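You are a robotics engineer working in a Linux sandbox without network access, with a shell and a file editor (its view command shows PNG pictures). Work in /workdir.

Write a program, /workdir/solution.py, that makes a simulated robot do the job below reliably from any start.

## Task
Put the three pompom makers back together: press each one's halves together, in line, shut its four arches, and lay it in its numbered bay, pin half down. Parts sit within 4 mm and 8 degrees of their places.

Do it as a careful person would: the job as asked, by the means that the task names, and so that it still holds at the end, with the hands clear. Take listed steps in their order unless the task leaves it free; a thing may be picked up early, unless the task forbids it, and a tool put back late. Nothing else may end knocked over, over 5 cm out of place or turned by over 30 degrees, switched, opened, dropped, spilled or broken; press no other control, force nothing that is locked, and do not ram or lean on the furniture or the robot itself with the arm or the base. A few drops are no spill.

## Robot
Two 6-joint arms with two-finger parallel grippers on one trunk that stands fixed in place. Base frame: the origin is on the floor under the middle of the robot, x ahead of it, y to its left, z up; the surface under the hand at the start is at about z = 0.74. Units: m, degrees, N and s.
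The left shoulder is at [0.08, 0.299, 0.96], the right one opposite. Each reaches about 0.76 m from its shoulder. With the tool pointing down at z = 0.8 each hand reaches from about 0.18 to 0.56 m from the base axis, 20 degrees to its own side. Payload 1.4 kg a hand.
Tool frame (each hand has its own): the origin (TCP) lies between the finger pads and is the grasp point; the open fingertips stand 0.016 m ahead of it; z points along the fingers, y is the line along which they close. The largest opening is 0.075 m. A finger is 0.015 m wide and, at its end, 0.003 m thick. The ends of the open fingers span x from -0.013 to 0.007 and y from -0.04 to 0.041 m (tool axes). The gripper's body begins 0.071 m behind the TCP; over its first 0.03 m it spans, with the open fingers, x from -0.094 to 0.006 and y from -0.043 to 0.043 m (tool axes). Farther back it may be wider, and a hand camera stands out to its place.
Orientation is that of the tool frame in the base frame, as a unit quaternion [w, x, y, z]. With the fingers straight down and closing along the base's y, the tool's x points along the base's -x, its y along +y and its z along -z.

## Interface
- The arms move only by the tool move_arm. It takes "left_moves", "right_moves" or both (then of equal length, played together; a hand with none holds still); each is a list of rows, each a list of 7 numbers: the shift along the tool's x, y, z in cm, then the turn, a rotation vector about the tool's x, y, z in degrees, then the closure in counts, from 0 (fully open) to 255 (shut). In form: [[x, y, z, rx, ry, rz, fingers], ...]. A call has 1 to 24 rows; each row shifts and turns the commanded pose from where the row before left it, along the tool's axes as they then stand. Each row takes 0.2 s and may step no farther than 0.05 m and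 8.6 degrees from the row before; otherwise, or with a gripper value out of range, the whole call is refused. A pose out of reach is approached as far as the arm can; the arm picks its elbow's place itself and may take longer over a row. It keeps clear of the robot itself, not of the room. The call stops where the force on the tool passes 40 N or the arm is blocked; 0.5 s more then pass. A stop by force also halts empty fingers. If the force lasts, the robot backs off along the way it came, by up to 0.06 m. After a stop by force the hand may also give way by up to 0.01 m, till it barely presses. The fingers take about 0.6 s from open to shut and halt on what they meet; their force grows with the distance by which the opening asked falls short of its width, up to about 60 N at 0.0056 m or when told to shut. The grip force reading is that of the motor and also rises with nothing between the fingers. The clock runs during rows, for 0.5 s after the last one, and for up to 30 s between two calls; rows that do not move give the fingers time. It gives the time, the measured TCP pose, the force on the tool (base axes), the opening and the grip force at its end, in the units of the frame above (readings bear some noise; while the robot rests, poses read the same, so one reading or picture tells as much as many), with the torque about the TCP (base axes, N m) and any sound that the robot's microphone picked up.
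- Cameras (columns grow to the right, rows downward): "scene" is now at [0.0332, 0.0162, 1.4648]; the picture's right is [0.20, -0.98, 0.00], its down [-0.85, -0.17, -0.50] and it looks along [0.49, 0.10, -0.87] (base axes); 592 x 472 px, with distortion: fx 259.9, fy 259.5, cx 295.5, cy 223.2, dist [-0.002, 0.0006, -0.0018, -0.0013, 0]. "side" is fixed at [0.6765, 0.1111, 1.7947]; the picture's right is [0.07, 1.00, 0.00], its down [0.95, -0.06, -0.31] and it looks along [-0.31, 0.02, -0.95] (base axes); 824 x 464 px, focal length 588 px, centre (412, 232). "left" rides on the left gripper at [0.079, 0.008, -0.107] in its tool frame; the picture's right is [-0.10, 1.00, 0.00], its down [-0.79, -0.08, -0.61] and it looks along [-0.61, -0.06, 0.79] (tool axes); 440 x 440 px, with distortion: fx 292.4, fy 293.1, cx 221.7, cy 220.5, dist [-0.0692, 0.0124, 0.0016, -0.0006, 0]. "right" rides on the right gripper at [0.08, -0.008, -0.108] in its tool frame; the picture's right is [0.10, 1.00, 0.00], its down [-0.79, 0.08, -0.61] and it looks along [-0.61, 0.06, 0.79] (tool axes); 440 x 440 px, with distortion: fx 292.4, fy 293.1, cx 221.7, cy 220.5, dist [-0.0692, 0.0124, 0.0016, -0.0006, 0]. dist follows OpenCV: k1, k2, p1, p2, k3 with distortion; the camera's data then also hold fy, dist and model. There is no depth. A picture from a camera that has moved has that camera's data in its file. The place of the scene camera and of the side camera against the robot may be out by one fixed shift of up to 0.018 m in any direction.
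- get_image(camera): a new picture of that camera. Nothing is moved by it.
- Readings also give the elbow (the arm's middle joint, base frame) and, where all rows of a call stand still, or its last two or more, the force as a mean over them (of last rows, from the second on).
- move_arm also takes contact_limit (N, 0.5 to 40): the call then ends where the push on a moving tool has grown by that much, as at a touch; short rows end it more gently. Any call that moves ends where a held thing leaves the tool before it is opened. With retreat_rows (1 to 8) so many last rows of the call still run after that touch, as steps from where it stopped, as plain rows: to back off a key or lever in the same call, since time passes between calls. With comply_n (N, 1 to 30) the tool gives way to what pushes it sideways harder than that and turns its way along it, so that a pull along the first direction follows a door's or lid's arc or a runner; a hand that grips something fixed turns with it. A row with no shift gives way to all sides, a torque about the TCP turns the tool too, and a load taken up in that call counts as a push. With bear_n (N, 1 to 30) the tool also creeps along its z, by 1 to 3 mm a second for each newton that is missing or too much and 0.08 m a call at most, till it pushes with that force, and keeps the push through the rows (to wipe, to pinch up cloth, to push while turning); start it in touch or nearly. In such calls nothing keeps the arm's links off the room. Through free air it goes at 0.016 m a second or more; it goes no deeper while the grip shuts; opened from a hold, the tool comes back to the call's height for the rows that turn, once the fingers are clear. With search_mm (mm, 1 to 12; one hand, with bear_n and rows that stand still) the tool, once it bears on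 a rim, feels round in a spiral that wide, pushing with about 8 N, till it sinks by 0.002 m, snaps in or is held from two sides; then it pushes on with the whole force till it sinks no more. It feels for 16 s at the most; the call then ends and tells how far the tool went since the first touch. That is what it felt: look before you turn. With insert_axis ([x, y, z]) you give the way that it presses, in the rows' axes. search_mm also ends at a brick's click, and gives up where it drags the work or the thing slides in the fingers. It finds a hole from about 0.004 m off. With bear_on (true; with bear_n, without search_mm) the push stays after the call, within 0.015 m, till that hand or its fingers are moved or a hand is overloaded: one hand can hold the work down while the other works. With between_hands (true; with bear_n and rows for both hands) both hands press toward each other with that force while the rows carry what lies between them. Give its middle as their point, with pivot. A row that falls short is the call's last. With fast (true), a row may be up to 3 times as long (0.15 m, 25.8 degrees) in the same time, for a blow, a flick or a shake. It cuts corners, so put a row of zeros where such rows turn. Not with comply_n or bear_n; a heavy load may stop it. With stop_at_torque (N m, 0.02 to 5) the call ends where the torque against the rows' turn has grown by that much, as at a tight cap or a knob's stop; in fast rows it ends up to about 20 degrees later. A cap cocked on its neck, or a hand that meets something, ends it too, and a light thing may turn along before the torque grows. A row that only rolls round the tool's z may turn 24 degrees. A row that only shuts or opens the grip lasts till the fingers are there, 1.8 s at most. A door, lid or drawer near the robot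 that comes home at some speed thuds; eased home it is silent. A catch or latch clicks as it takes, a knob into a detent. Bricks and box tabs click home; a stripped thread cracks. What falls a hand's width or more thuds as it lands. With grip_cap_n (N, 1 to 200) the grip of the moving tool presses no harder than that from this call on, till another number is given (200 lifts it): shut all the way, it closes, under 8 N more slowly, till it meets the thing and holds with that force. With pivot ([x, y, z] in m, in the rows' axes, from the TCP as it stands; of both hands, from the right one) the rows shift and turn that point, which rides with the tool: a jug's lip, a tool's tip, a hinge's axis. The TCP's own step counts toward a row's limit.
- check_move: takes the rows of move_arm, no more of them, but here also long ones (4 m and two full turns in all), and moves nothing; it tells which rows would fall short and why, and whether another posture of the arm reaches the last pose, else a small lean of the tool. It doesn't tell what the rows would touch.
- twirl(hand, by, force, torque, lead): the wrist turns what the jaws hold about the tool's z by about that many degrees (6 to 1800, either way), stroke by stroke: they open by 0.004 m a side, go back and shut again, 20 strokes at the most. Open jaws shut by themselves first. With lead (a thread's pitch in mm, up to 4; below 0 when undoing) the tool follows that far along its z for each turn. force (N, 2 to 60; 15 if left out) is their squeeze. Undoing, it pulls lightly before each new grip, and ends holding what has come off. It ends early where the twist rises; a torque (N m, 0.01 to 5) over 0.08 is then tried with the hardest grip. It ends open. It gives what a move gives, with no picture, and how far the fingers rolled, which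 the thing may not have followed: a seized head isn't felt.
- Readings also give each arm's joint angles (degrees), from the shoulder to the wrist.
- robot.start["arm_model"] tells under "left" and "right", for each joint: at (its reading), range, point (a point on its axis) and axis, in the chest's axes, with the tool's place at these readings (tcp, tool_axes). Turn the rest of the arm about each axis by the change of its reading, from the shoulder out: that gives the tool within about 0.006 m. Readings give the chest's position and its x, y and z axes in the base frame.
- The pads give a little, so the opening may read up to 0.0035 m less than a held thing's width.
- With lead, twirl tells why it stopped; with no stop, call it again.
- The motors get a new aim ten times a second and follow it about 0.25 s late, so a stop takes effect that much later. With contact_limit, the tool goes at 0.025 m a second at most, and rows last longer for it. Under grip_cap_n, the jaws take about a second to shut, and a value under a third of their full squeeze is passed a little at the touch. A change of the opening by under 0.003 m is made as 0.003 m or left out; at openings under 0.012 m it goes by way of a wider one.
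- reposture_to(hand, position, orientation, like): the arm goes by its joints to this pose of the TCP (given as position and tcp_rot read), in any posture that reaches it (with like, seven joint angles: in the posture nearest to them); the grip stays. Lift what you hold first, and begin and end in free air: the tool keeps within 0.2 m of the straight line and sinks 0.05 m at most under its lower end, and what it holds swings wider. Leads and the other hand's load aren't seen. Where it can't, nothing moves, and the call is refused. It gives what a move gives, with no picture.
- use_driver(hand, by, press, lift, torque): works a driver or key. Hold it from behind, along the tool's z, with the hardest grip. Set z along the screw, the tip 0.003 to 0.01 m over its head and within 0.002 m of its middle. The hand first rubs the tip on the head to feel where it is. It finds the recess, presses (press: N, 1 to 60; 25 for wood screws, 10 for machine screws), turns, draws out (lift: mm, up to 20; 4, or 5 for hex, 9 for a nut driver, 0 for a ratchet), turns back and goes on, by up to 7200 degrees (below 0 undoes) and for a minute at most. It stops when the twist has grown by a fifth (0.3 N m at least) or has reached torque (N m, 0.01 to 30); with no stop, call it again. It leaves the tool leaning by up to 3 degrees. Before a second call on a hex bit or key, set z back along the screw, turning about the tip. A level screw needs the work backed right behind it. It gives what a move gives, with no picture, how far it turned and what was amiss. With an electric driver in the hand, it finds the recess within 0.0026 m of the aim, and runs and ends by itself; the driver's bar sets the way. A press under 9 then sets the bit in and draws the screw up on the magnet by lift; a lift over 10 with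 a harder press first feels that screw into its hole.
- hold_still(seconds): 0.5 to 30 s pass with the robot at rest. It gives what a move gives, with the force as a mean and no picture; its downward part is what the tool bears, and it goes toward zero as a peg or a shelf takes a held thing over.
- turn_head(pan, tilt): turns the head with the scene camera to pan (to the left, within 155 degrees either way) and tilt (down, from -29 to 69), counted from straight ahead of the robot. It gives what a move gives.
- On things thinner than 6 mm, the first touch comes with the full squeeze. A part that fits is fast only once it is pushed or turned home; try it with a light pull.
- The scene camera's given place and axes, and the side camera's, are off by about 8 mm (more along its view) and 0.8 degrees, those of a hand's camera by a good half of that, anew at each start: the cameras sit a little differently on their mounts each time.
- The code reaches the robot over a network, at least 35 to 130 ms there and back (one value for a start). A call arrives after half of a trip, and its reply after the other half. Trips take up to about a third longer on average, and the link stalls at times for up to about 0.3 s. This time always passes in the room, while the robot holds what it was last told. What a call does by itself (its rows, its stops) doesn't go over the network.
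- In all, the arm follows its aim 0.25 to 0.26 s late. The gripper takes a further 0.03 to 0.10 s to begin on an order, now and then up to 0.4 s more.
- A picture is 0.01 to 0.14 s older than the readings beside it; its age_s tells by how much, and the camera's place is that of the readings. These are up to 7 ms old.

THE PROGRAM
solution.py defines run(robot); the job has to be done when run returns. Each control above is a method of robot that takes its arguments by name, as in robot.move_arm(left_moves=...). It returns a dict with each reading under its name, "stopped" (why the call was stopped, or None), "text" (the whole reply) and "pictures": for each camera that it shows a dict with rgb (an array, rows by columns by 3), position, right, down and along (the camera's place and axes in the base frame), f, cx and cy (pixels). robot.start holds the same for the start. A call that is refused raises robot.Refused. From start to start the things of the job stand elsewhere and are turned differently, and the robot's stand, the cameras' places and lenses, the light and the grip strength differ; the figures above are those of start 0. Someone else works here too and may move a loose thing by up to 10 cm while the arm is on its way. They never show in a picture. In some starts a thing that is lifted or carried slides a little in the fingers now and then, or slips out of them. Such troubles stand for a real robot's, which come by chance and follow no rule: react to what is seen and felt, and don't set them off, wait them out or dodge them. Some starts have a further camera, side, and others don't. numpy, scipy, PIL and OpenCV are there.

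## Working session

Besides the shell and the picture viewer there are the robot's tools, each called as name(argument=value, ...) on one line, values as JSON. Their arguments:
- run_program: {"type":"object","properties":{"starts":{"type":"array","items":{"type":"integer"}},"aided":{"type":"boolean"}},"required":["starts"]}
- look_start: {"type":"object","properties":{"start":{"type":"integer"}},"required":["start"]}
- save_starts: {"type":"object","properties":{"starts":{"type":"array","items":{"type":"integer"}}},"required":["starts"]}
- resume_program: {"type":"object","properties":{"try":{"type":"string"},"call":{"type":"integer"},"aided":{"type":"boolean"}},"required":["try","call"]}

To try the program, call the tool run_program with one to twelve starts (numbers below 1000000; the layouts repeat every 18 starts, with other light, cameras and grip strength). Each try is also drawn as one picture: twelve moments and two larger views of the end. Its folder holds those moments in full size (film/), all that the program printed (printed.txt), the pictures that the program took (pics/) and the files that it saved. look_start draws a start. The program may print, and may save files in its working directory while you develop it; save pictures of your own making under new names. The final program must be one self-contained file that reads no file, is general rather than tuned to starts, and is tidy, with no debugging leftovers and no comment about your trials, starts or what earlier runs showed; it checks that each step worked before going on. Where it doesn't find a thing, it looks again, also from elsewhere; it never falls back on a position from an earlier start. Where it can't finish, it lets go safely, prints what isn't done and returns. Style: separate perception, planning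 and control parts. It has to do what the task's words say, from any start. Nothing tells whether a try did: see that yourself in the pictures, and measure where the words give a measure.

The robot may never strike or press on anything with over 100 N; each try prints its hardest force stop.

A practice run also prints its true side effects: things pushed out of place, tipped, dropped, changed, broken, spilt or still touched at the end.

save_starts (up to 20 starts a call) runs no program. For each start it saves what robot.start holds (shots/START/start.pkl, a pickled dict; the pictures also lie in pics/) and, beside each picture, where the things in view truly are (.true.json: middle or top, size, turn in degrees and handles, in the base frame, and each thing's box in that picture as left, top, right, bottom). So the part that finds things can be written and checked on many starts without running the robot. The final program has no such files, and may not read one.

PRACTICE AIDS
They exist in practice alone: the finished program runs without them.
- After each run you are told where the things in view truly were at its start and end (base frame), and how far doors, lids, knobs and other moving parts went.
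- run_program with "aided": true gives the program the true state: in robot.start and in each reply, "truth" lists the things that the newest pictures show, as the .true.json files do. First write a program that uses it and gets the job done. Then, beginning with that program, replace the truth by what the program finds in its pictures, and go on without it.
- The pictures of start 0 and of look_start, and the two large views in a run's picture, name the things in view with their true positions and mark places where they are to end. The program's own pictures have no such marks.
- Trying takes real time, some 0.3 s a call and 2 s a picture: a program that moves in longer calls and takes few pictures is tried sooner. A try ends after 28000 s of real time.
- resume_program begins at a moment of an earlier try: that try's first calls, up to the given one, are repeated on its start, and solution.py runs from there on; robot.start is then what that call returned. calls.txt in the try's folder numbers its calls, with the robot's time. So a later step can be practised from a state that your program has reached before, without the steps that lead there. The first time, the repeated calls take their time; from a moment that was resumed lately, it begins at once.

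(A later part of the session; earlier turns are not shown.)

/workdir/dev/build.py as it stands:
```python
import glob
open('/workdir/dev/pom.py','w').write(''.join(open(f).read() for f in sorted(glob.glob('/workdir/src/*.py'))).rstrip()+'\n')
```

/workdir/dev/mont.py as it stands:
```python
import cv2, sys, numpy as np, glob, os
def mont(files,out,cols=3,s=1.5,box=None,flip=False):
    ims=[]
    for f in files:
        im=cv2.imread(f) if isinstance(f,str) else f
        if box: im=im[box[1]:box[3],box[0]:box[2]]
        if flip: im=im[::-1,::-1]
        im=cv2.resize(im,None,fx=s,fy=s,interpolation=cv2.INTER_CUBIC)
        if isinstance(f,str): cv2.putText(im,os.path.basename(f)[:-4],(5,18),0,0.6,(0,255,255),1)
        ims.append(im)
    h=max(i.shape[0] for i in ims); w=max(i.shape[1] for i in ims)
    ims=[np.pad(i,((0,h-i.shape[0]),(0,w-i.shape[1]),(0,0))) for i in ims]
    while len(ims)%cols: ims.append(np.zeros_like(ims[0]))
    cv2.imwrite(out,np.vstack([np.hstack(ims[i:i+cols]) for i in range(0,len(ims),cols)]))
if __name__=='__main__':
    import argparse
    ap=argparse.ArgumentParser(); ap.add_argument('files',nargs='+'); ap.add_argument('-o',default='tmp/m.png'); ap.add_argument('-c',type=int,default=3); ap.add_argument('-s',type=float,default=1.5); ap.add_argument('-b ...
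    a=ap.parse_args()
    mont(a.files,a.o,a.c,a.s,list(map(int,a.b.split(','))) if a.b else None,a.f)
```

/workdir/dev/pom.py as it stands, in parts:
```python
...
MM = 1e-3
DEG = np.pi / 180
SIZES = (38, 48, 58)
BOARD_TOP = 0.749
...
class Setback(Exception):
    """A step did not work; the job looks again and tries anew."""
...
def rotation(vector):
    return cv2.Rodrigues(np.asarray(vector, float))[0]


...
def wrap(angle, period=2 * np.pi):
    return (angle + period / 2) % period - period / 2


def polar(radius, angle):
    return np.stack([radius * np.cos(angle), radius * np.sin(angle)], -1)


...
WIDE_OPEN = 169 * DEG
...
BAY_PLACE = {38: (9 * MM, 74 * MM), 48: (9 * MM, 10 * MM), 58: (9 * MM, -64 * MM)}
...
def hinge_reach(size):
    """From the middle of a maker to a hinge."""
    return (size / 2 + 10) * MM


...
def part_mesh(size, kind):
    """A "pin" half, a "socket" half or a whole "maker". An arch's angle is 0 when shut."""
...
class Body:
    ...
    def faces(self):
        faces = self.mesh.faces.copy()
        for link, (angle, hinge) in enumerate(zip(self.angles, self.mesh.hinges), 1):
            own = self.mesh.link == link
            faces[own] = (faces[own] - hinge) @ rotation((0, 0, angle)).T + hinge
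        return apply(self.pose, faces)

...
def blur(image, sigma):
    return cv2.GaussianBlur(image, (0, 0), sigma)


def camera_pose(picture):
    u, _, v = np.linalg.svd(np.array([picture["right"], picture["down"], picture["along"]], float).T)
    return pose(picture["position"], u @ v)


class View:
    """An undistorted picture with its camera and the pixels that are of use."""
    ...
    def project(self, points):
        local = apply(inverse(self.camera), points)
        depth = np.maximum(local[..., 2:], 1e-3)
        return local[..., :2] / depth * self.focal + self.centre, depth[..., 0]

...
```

```bash
cd /workdir/src; cat > 3_find.py <<'E'

# =============================================================================================
# Perception: finding things by their colour and outline
# =============================================================================================

CELL = 2 * MM
YAW_STEP = 5 * DEG
ARCH_COLOUR = {38: "white", 48: "teal", 58: "blue"}


def ramp(values, start, end):
    return np.clip((values - start) / (end - start), 0, 1).astype(np.float32)


def stencil(outlines, yaw, reach):
    """The area of these flat polygons, turned by yaw, on a grid of cells around their origin."""
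    cells = int(reach / CELL)
    mask = np.zeros((2 * cells + 1, 2 * cells + 1), np.uint8)
    for outline in (outlines @ rotation((0, 0, yaw))[:2, :2].T / CELL + cells)[..., ::-1]:
        cv2.fillConvexPoly(mask, np.int32(outline * 16), 1, shift=4)
    return mask


def contrast_kernel(mask):
    """Mean inside the mask less the mean in a band around it."""
    away = cv2.distanceTransform(1 - mask, cv2.DIST_L2, 3)
    band = (away > 1.5) & (away < 6)
    return np.float32(mask / mask.sum() - band / band.sum())


@lru_cache(None)
def part_kernels(size):
    """Kernels for the hub at each yaw and for an arch, about its hinge, at each direction."""
    mesh = part_mesh(size, "pin")
    upward = np.cross(mesh.faces[:, 1] - mesh.faces[:, 0], mesh.faces[:, 2] - mesh.faces[:, 0])[:, 2] > 1e-10
    hub, arch = mesh.faces[upward & (mesh.link == 0), :, :2], mesh.faces[upward & (mesh.link == 1), :, :2] - mesh.hinges[0, :2]
    reach = hinge_reach(size)
    return ([contrast_kernel(stencil(hub, yaw, reach + 0.02)) for yaw in np.arange(0, np.pi, YAW_STEP)],
            [contrast_kernel(stencil(arch, yaw, 2 * reach + 0.025)) for yaw in np.arange(0, 2 * np.pi, YAW_STEP)])


def rectangle(x, y, half_x, half_y):
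    return np.array([[[x - half_x, y - half_y], [x + half_x, y - half_y], [x + half_x, y + half_y], [x - half_x, y + half_y]]])


class TopView:
    """A view laid flat at the height of the parts, as evidence for each colour."""

    def __init__(self, view, low, high, height=BOARD_TOP + 0.012):
        self.low = np.array(low, float)
        xs, ys = (np.arange(a, b, CELL) for a, b in zip(low, high))
        self.points = np.stack(np.meshgrid(xs, ys, [height], indexing="ij"), -1)[:, :, 0]
        pixels, depth = view.project(self.points)
        pixels = np.float32(pixels.clip(-9, 9999))
        softened = blur(view.image, max(0.3, 0.4 * CELL * view.focal[0] / max(np.median(depth), 0.1)))
        colour = cv2.remap(softened, pixels, None, cv2.INTER_LINEAR) + 8
        self.seen = cv2.remap(view.usable, pixels, None, cv2.INTER_NEAREST) * (depth > 0.02)
        self.colours = self._classify(np.log(colour))

    def _classify(self, log):
        """Colours are judged against the brown board around them, so the light does not matter."""
        traits = np.dstack([log[..., 1] - log[..., 0], log[..., 2] - log[..., 1], log.mean(2)])
        brown = (self.seen > 0) & (traits[..., 0] < -0.1) & (traits[..., 1] < -0.05)
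        if brown.sum() < 200:
            raise Setback("the board is not in view")
        usual = np.median(traits[brown], 0)
        bare = np.float32(brown & (np.abs(traits - usual) < (0.11, 0.11, 0.7)).all(2))
        green, blue, light = np.moveaxis(traits - (blur(traits * bare[..., None], 12) + 0.02 * usual) / (blur(bare, 12) + 0.02)[..., None], 2, 0)
        colours = {"blue": ramp(blue, 0.35, 0.7), "wood": ramp(-blue, 0.05, 0.18)}
        colours["teal"] = ramp(green, 0.4, 0.75) * (1 - colours["blue"])
        plain = ramp(green + blue, 0.12, 0.32) * (1 - colours["blue"]) * (1 - colours["teal"])
        colours["white"], colours["grey"] = plain * ramp(light, -0.05, 0.3), plain * ramp(light, 0.3, 0.05)
        return {name: np.float32(evidence * self.seen) for name, evidence in colours.items()}

    def _response(self, colour, kernel):
        return cv2.filter2D(self.colours[colour], -1, kernel, borderType=cv2.BORDER_CONSTANT)

    def _peaks(self, score, count):
        score = score.copy()
        for _ in range(count):
            cell = np.unravel_index(np.argmax(score), score.shape)
            yield float(score[cell]), cell
            cv2.circle(score, (int(cell[1]), int(cell[0])), int(0.04 / CELL), -9, -1)

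    def find_parts(self, size, count=1, openings=(WIDE_OPEN,), allowed=True):
        """The best places for a half or maker: (score, x, y, yaw, arch angles)."""
        hubs, arches = part_kernels(size)
        margin = int(hinge_reach(size) / CELL) + 2
        arches = [np.pad(self._response(ARCH_COLOUR[size], kernel), margin) for kernel in arches]
        rows, columns = self.seen.shape

        def swings(index, end, cells=np.s_[:, :]):
            row, column = np.rint(polar(hinge_reach(size) / CELL, index * YAW_STEP + end * np.pi)).astype(int) + margin
            directions = np.rint(index + (np.array(openings) + end * np.pi) / YAW_STEP).astype(int) % len(arches)
            return np.array([arches[d][row:row + rows, column:column + columns][cells] for d in directions])

        scores = []
        for index, kernel in enumerate(hubs):
            first, second = swings(index, 0).max(0), swings(index, 1).max(0)
            scores.append((self._response("grey", kernel) + first + second + np.minimum(first, second)) / 4)
        found = []
        for score, cell in self._peaks(np.where(allowed, np.max(scores, 0), -9), count):
            index = int(np.argmax([layer[cell] for layer in scores]))
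            angles = [openings[np.argmax(swings(index, end, cell))] for end in (0, 1)]
            found.append((score, *self.points[cell][:2], index * YAW_STEP, angles))
        return found

    def find_holder(self):
        """The best place for the holder, by its wood and its three labels: (score, x, y, yaw)."""
        shapes = [("wood", rectangle(0, 0, 0.069, 0.107), 1 / 2)]
        shapes += [(ARCH_COLOUR[size], rectangle(-0.0565, BAY_PLACE[size][1], 0.009, 0.018), 1 / 6) for size in SIZES]
        best = []
        for yaw in np.arange(-np.pi, np.pi, YAW_STEP):
            score = sum(weight * self._response(colour, contrast_kernel(stencil(outline, yaw, 0.145))) for colour, outline, weight in shapes)
            (score, cell), = self._peaks(score, 1)
            best.append((score, *self.points[cell][:2], yaw))
        return max(best)

E
cd ..; python dev/build.py; cat > dev/tr.py <<'E'
import json,numpy as np
def truth(s):
    T={}
    for c in ('scene','side','left','right'):
        try:
            for t in json.load(open(f'/workdir/shots/{s%18}/pics/000_{c}.true.json'))['things']: T[(t['name'],tuple(t.get('size',())))]=t
        except FileNotFoundError: pass
    out={}
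    for (k,sz),t in T.items():
        if 'half' in k: out[(int(round(sz[0]*1000-31)),k.split()[0])]=(*t['centre'][:2],np.radians(t['yaw']))
        if k=='work board': out['board']=t['centre'][:2]
    return out
E
cat > tmp/t.py <<'E'
import sys,time,pickle; sys.path.insert(0,'/workdir/dev')
from pom import *
from tr import truth
from mont import mont
np.set_printoptions(precision=0,suppress=True,linewidth=170); ims=[]
for s in range(18):
    st=pickle.load(open(f'shots/{s}/start.pkl','rb')); pic=st['pictures']['scene']; v=View(pic,camera_pose(pic)); T=truth(s); t0=time.time()
    tv=TopView(v,(.18,-.68),(.76,.68)); h=tv.find_holder(); out=f'{s} H {h[0]:.2f} {h[1]:.3f} {h[2]:.3f} {h[3]/DEG:.0f}'
    for D in SIZES:
        out+=' |'
        for sc,x,y,yaw,a in tv.find_parts(D,3):
            e=min((np.hypot(x-T[D,k][0],y-T[D,k][1])*1000,abs(wrap(yaw-T[D,k][2],np.pi))/DEG,k[0]) for k in('pin','socket'))
            out+=f' {sc:.2f}'+(f'{e[2]}({e[0]:.0f},{e[1]:.0f})' if e[0]<40 else 'X')
    print(out,round(time.time()-t0,1))
    c=tv.colours; ims.append(np.uint8(np.clip(c['white'][...,None]*[255,255,255]+c['grey'][...,None]*[0,0,255]+c['teal'][...,None]*[0,255,0]+c['blue'][...,None]*[255,80,0]+c['wood'][...,None]*[0,160,160],0,255))[::-1,::-1].copy())
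mont([ims[i] for i in (0,2,3,6,8,9,11,13,15)],'tmp/a.png',3,.85)
E
export OMP_NUM_THREADS=1 OPENBLAS_NUM_THREADS=1; python tmp/t.py
```

```text
0 H 0.16 0.558 0.128 80 | 0.41p(5,2) 0.36s(4,2) 0.32X | 0.31p(5,2) 0.26s(3,2) 0.18X | 0.58p(3,1) 0.17X 0.16X 6.2
1 H 0.20 0.512 -0.088 -0 | 0.44p(21,2) 0.36X 0.35s(17,2) | 0.55p(33,2) 0.50s(16,1) 0.20X | 0.64s(14,0) 0.37p(22,3) 0.20X 5.7
2 H 0.35 0.482 -0.062 -0 | 0.42p(22,1) 0.34X 0.29X | 0.49s(20,1) 0.16p(18,8) 0.15X | 0.68s(20,2) 0.48p(22,1) 0.24X 6.0
3 H 0.30 0.628 0.070 -0 | 0.50p(6,2) 0.34X 0.34X | 0.61p(10,0) 0.46s(8,2) 0.17X | 0.63p(10,2) 0.57s(8,1) 0.16X 5.9
4 H 0.18 0.576 -0.316 -80 | 0.43p(12,2) 0.41s(7,2) 0.32X | 0.52s(7,1) 0.42p(17,1) 0.21X | 0.66p(14,1) 0.65s(7,2) 0.22X 5.5
5 H 0.25 0.500 0.028 -0 | 0.56p(17,0) 0.39s(22,2) 0.33X | 0.54s(19,0) 0.25p(18,1) 0.16X | 0.67p(19,1) 0.63s(17,2) 0.18X 5.3
6 H 0.26 0.530 -0.092 -0 | 0.52p(10,2) 0.32X 0.31X | 0.55s(8,1) 0.30p(17,2) 0.17X | 0.64s(5,2) 0.16X 0.16X 5.4
7 H 0.22 0.478 -0.042 140 | 0.44p(14,1) 0.35X 0.33X | 0.51p(14,2) 0.30s(17,1) 0.19X | 0.61s(19,1) 0.24p(18,1) 0.17X 5.9
8 H 0.23 0.616 -0.132 -5 | 0.36p(10,2) 0.34X 0.31X | 0.59p(14,3) 0.47s(19,2) 0.15X | 0.52p(11,4) 0.52s(31,2) 0.15X 6.0
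9 H 0.27 0.550 -0.086 10 | 0.37p(6,2) 0.28X 0.27X | 0.53p(7,2) 0.45s(5,3) 0.22X | 0.65p(7,1) 0.57s(6,1) 0.18X 5.9
10 H 0.27 0.548 -0.018 -0 | 0.47p(22,1) 0.38s(21,0) 0.31X | 0.45s(17,2) 0.15X 0.15X | 0.56s(21,1) 0.52p(19,1) 0.22X 5.9
11 H 0.26 0.556 -0.142 -0 | 0.41p(22,2) 0.27X 0.26X | 0.54p(21,1) 0.20s(29,5) 0.15X | 0.63s(29,1) 0.58p(22,1) 0.15s(28,39) 6.0
12 H 0.19 0.608 0.398 -30 | 0.36X 0.35X 0.33X | 0.61s(23,1) 0.38p(23,0) 0.17X | 0.60s(24,1) 0.50p(25,0) 0.18X 5.8
13 H 0.22 0.596 -0.072 -0 | 0.42p(18,2) 0.32X 0.30X | 0.55p(11,1) 0.35s(17,2) 0.17X | 0.59p(15,1) 0.44s(24,2) 0.23X 5.9
14 H 0.26 0.638 0.000 -0 | 0.48p(22,1) 0.32X 0.32X | 0.43s(13,3) 0.25p(27,1) 0.18X | 0.58s(11,1) 0.47p(25,1) 0.21p(17,24) 5.9
15 H 0.27 0.630 -0.024 -0 | 0.48p(7,0) 0.27X 0.27X | 0.56p(8,1) 0.48s(9,1) 0.16X | 0.56s(10,1) 0.56p(8,1) 0.16X 5.8
16 H 0.29 0.530 0.064 -0 | 0.47p(6,2) 0.44s(14,2) 0.30X | 0.58s(11,1) 0.57p(9,2) 0.16X | 0.66s(12,2) 0.64p(6,1) 0.22X 5.8
17 H 0.26 0.652 -0.054 50 | 0.58p(34,1) 0.32X 0.30X | 0.56X 0.31s(32,0) 0.22X | 0.56X 0.23s(30,6) 0.18X 5.5
```

View /workdir/tmp/a.png

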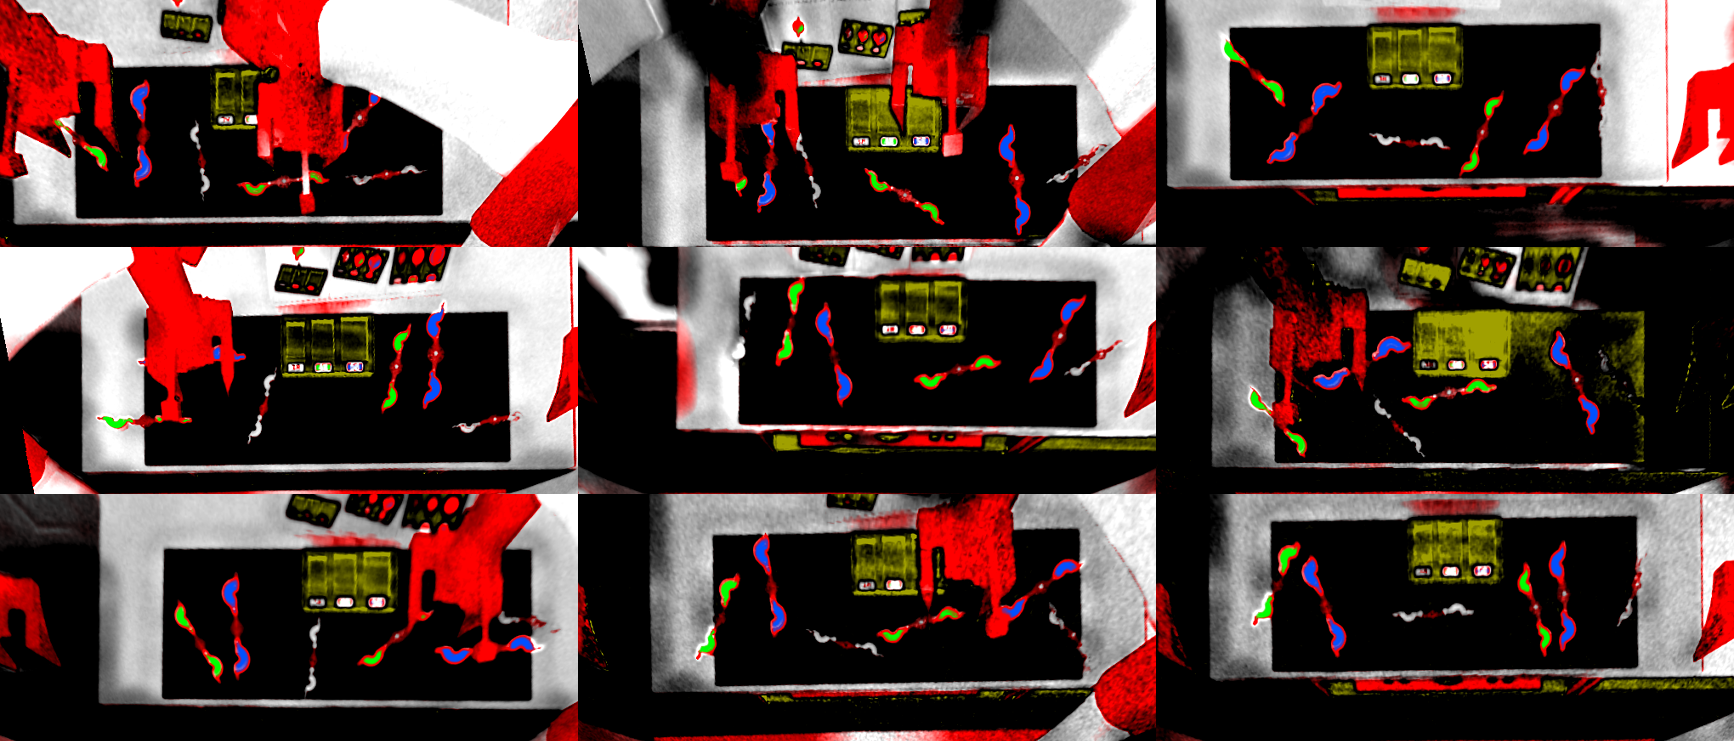

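```bash
cd /workdir; ls; ls src dev runs; cat src/0_head.py src/1_shapes.py
```

```text
dev
pics
runs
shots
solution.py
src
start0
tmp
tools_view.py
dev:
__pycache__
base.py
build.py
calib.py
calib2.py
cam.py
e1.py
fing.py
fing2.py
hold.py
kin.py
mont.py
pom.py
refine.py
reinit.py
shape.py
tr.py
vis.py

runs:
002_start0
003_start0
004_start0
005_start0
006_start0
007_start4
008_start0

src:
0_head.py
1_shapes.py
2_fit.py
3_find.py
4_calib.py
"""Reassembles three pompom makers and lays each in its numbered bay.

Parts of this file: geometry, shapes, perception, calibration, control, planning, job.
Lengths are in metres and angles in radians, unless a name or a comment says otherwise.
Poses are 4 x 4 matrices in the base frame.
"""
from dataclasses import dataclass
from functools import lru_cache
from itertools import product

import cv2
import numpy as np
from scipy import sparse
from scipy.spatial.transform import Rotation

MM = 1e-3
DEG = np.pi / 180
SIZES = (38, 48, 58)
BOARD_TOP = 0.749
TIP = 0.016                     # fingertips ahead of the TCP
MAX_GAP = 0.075


class Setback(Exception):
    """A step did not work; the job looks again and tries anew."""


# =============================================================================================
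# Geometry
# =============================================================================================

def rotation(vector):
    return cv2.Rodrigues(np.asarray(vector, float))[0]


def rotation_vector(matrix):
    return Rotation.from_matrix(matrix[:3, :3]).as_rotvec()


def pose(position=(0, 0, 0), axes=np.eye(3)):
    result = np.eye(4)
    result[:3, :3], result[:3, 3] = axes, position
    return result


def shift(x=0.0, y=0.0, z=0.0):
    return pose((x, y, z))


def turn(x=0.0, y=0.0, z=0.0):
    return pose(axes=rotation((x, y, z)))


def level(x, y, z, yaw):
    return shift(x, y, z) @ turn(z=yaw)


def inverse(a):
    return pose(-a[:3, :3].T @ a[:3, 3], a[:3, :3].T)


def apply(a, points):
    return np.asarray(points, float) @ a[:3, :3].T + a[:3, 3]


def difference(a, b):
    """Shift and rotation vector, in base axes, that take pose a to pose b."""
    return np.r_[b[:3, 3] - a[:3, 3], rotation_vector(b[:3, :3] @ a[:3, :3].T)]


def displaced(a, change):
    return pose(a[:3, 3] + change[:3], rotation(change[3:6]) @ a[:3, :3])


def distance(a, b):
    return np.linalg.norm(a[:3, 3] - b[:3, 3])


def yaw_of(a):
    return np.arctan2(a[1, 0], a[0, 0])


def tilt_of(a):
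    return np.arccos(np.clip(a[2, 2], -1, 1))


def levelled(a):
    return level(*a[:3, 3], yaw_of(a))


def wrap(angle, period=2 * np.pi):
    return (angle + period / 2) % period - period / 2


def polar(radius, angle):
    return np.stack([radius * np.cos(angle), radius * np.sin(angle)], -1)


def tool_down(yaw=0.0, pitch=0.0, roll=0.0):
    """Fingers down, closing along y; pitch leans the hand back, roll leans it to the right."""
    return turn(z=yaw) @ turn(y=-pitch) @ turn(x=roll) @ turn(y=np.pi)


# =============================================================================================
# Shapes (drawn in millimetres)
# =============================================================================================

HUB, ARCH, STEEL, PRINT, WOOD, FINGER = range(6)
HALF_HEIGHT = 16 * MM           # a half's origin lies in the plane where the halves meet
PIN_LENGTH = 10 * MM
WIDE_OPEN = 169 * DEG
BAY_FLOOR, HOLDER_TOP = 7 * MM, 20.4 * MM
BAY_PLACE = {38: (9 * MM, 74 * MM), 48: (9 * MM, 10 * MM), 58: (9 * MM, -64 * MM)}


@dataclass(frozen=True)
class Mesh:
    """Triangles with a material and a link each; link k > 0 turns about hinges[k - 1]."""
    faces: np.ndarray
    material: np.ndarray
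    link: np.ndarray
    hinges: np.ndarray


def build_mesh(pieces, hinges=()):
    counts = [len(faces) for faces, _, _ in pieces]
    return Mesh(np.concatenate([p[0] for p in pieces]) * MM, np.repeat([p[1] for p in pieces], counts),
                np.repeat([p[2] for p in pieces], counts), np.reshape(hinges, (-1, 3)) * MM)


def loft(rings, endless=False):
    """Outward-facing triangles between successive closed rings."""
    rings = np.asarray(rings, float)
    k, n, _ = rings.shape
    i, j = np.meshgrid(np.arange(k if endless else k - 1), np.arange(n), indexing="ij")
    a, b, c, d = i * n + j, i * n + (j + 1) % n, (i + 1) % k * n + (j + 1) % n, (i + 1) % k * n + j
    corners = np.concatenate([np.stack([a, b, c], -1), np.stack([a, c, d], -1)])
    faces = [rings.reshape(-1, 3)[corners.reshape(-1, 3)]]
    for ring in () if endless else (rings[0], rings[-1][::-1]):
        faces.append(np.stack([np.roll(ring, -1, 0), ring, np.broadcast_to(ring.mean(0), ring.shape)], 1))
    faces = np.concatenate(faces)
    return faces if np.linalg.det(faces).sum() > 0 else faces[:, ::-1]


def at_height(outline, z):
    return np.c_[outline, np.full(len(outline), z)]


def lathe(profile, x=0.0, sides=14):
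    around = np.arange(sides) * 2 * np.pi / sides
    return loft([at_height(polar(radius, around) + (x, 0), z) for radius, z in profile])


def wall(xs, inner, outer, bottom, top):
    return loft([[(x, a, bottom), (x, b, bottom), (x, b, top), (x, a, top)]
                 for x, a, b in np.broadcast(xs, inner, outer)])


def block(low, high, cells):
    faces = []
    for k, (side, order) in product(range(3), ((high, 1), (low, -1))):
        i, j = (k + 1) % 3, (k + 2) % 3
        grid = np.full((cells[i] + 1, cells[j] + 1, 3), float(side[k]))
        grid[..., i] = np.linspace(low[i], high[i], cells[i] + 1)[:, None]
        grid[..., j] = np.linspace(low[j], high[j], cells[j] + 1)
        a, b, c, d = grid[:-1, :-1], grid[1:, :-1], grid[1:, 1:], grid[:-1, 1:]
        both = np.concatenate([np.stack([a, b, c], 2), np.stack([a, c, d], 2)])
        faces.append(both.reshape(-1, 3, 3)[:, ::order])
    return np.concatenate(faces)


def hinge_reach(size):
    """From the middle of a maker to a hinge."""
    return (size / 2 + 10) * MM


def disc_width(size):
    return 0.746 * size * MM


def hub_faces(size):
    """One end of the bar and one side of the pierced disc."""
    h = hinge_reach(size) / MM
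    width = np.r_[np.linspace(0.133 * size, 5.25, 9), 4.7, 3.15, 0.8]
    faces = [wall(np.r_[np.linspace(0, h, 9), h + 2.4, h + 4.2, h + 5.25], -width, width, 0, 3)]
    for first, middle, last in ((10, 50, 70), (70, 90, 110), (110, 130, 170)):
        around = np.linspace(first, last, 13) * DEG
        rim = polar(size * (0.373 - 0.0175 * (1 - np.abs(np.cos(6 * around))) ** 1.5), around)
        rim = np.r_[rim, rim[-1:] * 0.75, rim[-1:] * 0.5, [[0, 0]], rim[:1] * 0.5, rim[:1] * 0.75]
        centre = polar(0.258 * size, middle * DEG)
        hole = centre + 0.056 * size * (rim - centre) / np.linalg.norm(rim - centre, axis=1)[:, None]
        rings = [at_height(rim, 0.4), at_height(rim, 2.55), at_height(hole, 2.55), at_height(hole, 0.4)]
        faces.append(loft(rings, endless=True))
    return np.concatenate(faces)


def arch_faces(size):
    """A shut arch: the trough, the arm to the hinge at +x, the barrel and the catch."""
    h, outer, inner = hinge_reach(size) / MM, size / 2 + 0.58, 0.198 * size
    across = polar(1, np.linspace(0, np.pi, 11)).round(9)
    across = np.sign(across) * np.abs(across) ** 0.35
    profile = np.r_[across * ((outer - inner) / 2, 7.55), across[::-1] * ((outer - inner) / 2 - 2.1, 6.55)]
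    profile += (outer + inner) / 2, 8.3
    trough = loft([np.c_[polar(profile[:, 0], a) + (0, 0.52), profile[:, 1]] for a in np.linspace(0, np.pi, 17)])
    catch_x = np.r_[np.linspace(inner, h - 6.3, 5), h + np.array([-3.5, 0.5, 4.8, 9.9])]
    catch_y = np.r_[[0.62] * 5, 4.9, 5.5, 4.65, 6.8]
    catch = wall(catch_x, catch_y, catch_y + np.r_[[2.3] * 5, [1.7] * 4], 3.8, 15.35)
    arm = wall(np.linspace(-h, -inner, 6), 0.62, 2.92, 3.8, 15.35)
    return np.concatenate([trough, catch, arm, lathe([(4.95, 3.8), (4.95, 15.35)], -h)]) * (-1, -1, 1)


def half_pieces(size, socket, first_link=1):
    h = hinge_reach(size) / MM
    pieces = [(lathe([(6.4, 2.9), (5, 5.5), (3.65, 16)]), HUB, 0), (lathe([(3.5, -0.05), (3.5, 0.1)], sides=8), PRINT, 0)]
    if not socket:
        pieces.append((lathe([(1.35, 16), (1.35, 24.3), (0.7, 25.3)], sides=8), STEEL, 0))
    for link, sign in enumerate((1, -1), first_link):
        pieces += [(hub_faces(size) * (sign, sign, 1), HUB, 0), (arch_faces(size) * (sign, sign, 1), ARCH, link),
                   (lathe([(2, -0.2), (2, 16.05)], sign * h, 10), STEEL, 0)]
    if socket:
        return [(((0, 0, 16) + faces * (1, 1, -1))[:, ::-1], material, link) for faces, material, link in pieces]
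    return [(faces - (0, 0, 16), material, link) for faces, material, link in pieces]


@lru_cache(None)
def part_mesh(size, kind):
    """A "pin" half, a "socket" half or a whole "maker". An arch's angle is 0 when shut."""
    h = hinge_reach(size) / MM
    hinges = [(h, 0, 0), (-h, 0, 0)]
    if kind == "maker":
        return build_mesh(half_pieces(size, False) + half_pieces(size, True, 3), hinges * 2)
    return build_mesh(half_pieces(size, kind == "socket"), hinges)


@lru_cache(None)
def holder_mesh():
    top, floor, pieces, edge = HOLDER_TOP / MM, BAY_FLOOR / MM, [], 107
    for number, size in enumerate(SIZES):
        x, y = np.divide(BAY_PLACE[size], MM)
        near, far, right, left = x - size / 2 - 23.1, x + size / 2 + 23.1, y - size / 2 - 2.3, y + size / 2 + 2.3
        pieces += [(block((-69, left, 0), (69, edge, top), (8, 1, 2)), WOOD, 0),
                   (block((-69, right, 0), (near, left, top), (2, 3, 2)), WOOD, 0),
                   (block((far, right, 0), (69, left, top), (1, 3, 2)), WOOD, 0),
                   (block((near, right, 0), (far, left, floor), (8, 5, 1)), HUB, 0),
                   (block((-65.6, y - 18.1, top), (-47.2, y + 18.1, top + 0.1), (4, 6, 1)), ARCH + number, 0)]
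        edge = right
    return build_mesh(pieces + [(block((-69, -107, 0), (69, edge, top), (8, 1, 2)), WOOD, 0)])


def finger_mesh(gap):
    """The two wedge-shaped fingers in the tool frame."""
    z = np.r_[16, 15, 13, 10, np.linspace(5, -50, 12)]
    rounding = np.r_[4.45, 2.2, 0.7, [0] * 13]
    front = np.interp(z, (-50, 16), (10.6, 8.2)) - rounding
    back = np.interp(z, (-50, 16), (-51.6, -5.25)) + rounding
    thick = np.interp(z, (-50, -20, 0, 13, 16), (19, 7.4, 3.35, 2.05, 0.4))
    one = loft([[(a, 0, h), ((2 * a + b) / 3, 0, h), ((a + 2 * b) / 3, 0, h), (b, 0, h), (b, t, h), (a, t, h), (a, t / 2, h)]
                for a, b, t, h in zip(front, back, thick, z)]) + (0, gap / MM / 2, 0)
    return build_mesh([(one, FINGER, 0), ((one * (1, -1, 1))[:, ::-1], FINGER, 0)])


def box_corners(xs, ys, zs):
    return np.array(list(product(xs, ys, zs)), float) * MM


class Body:
    """A mesh at a pose, with the angles of its arches."""

    def __init__(self, mesh, place, angles=()):
        self.mesh, self.pose, self.angles = mesh, place.copy(), np.array(angles, float)

    def at(self, place):
        return Body(self.mesh, place, self.angles)

    def faces(self):
        faces = self.mesh.faces.copy()
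        for link, (angle, hinge) in enumerate(zip(self.angles, self.mesh.hinges), 1):
            own = self.mesh.link == link
            faces[own] = (faces[own] - hinge) @ rotation((0, 0, angle)).T + hinge
        return apply(self.pose, faces)

    def motion(self, points, links):
        """How points on these links move with shift, rotation and arch angles."""
        rates = np.zeros((len(points), 6 + len(self.angles), 3))
        rates[:, :3] = np.eye(3)
        rates[:, 3:6] = np.cross(np.eye(3), (points - self.pose[:3, 3])[:, None])
        for link, hinge in enumerate(apply(self.pose, self.mesh.hinges), 1):
            rates[links == link, 5 + link] = np.cross(self.pose[:3, 2], points[links == link] - hinge)
        return rates

    def change_from(self, other):
        return np.r_[difference(other.pose, self.pose), self.angles - other.angles]

    def changed(self, change):
        return Body(self.mesh, displaced(self.pose, change), self.angles + change[6:])
```

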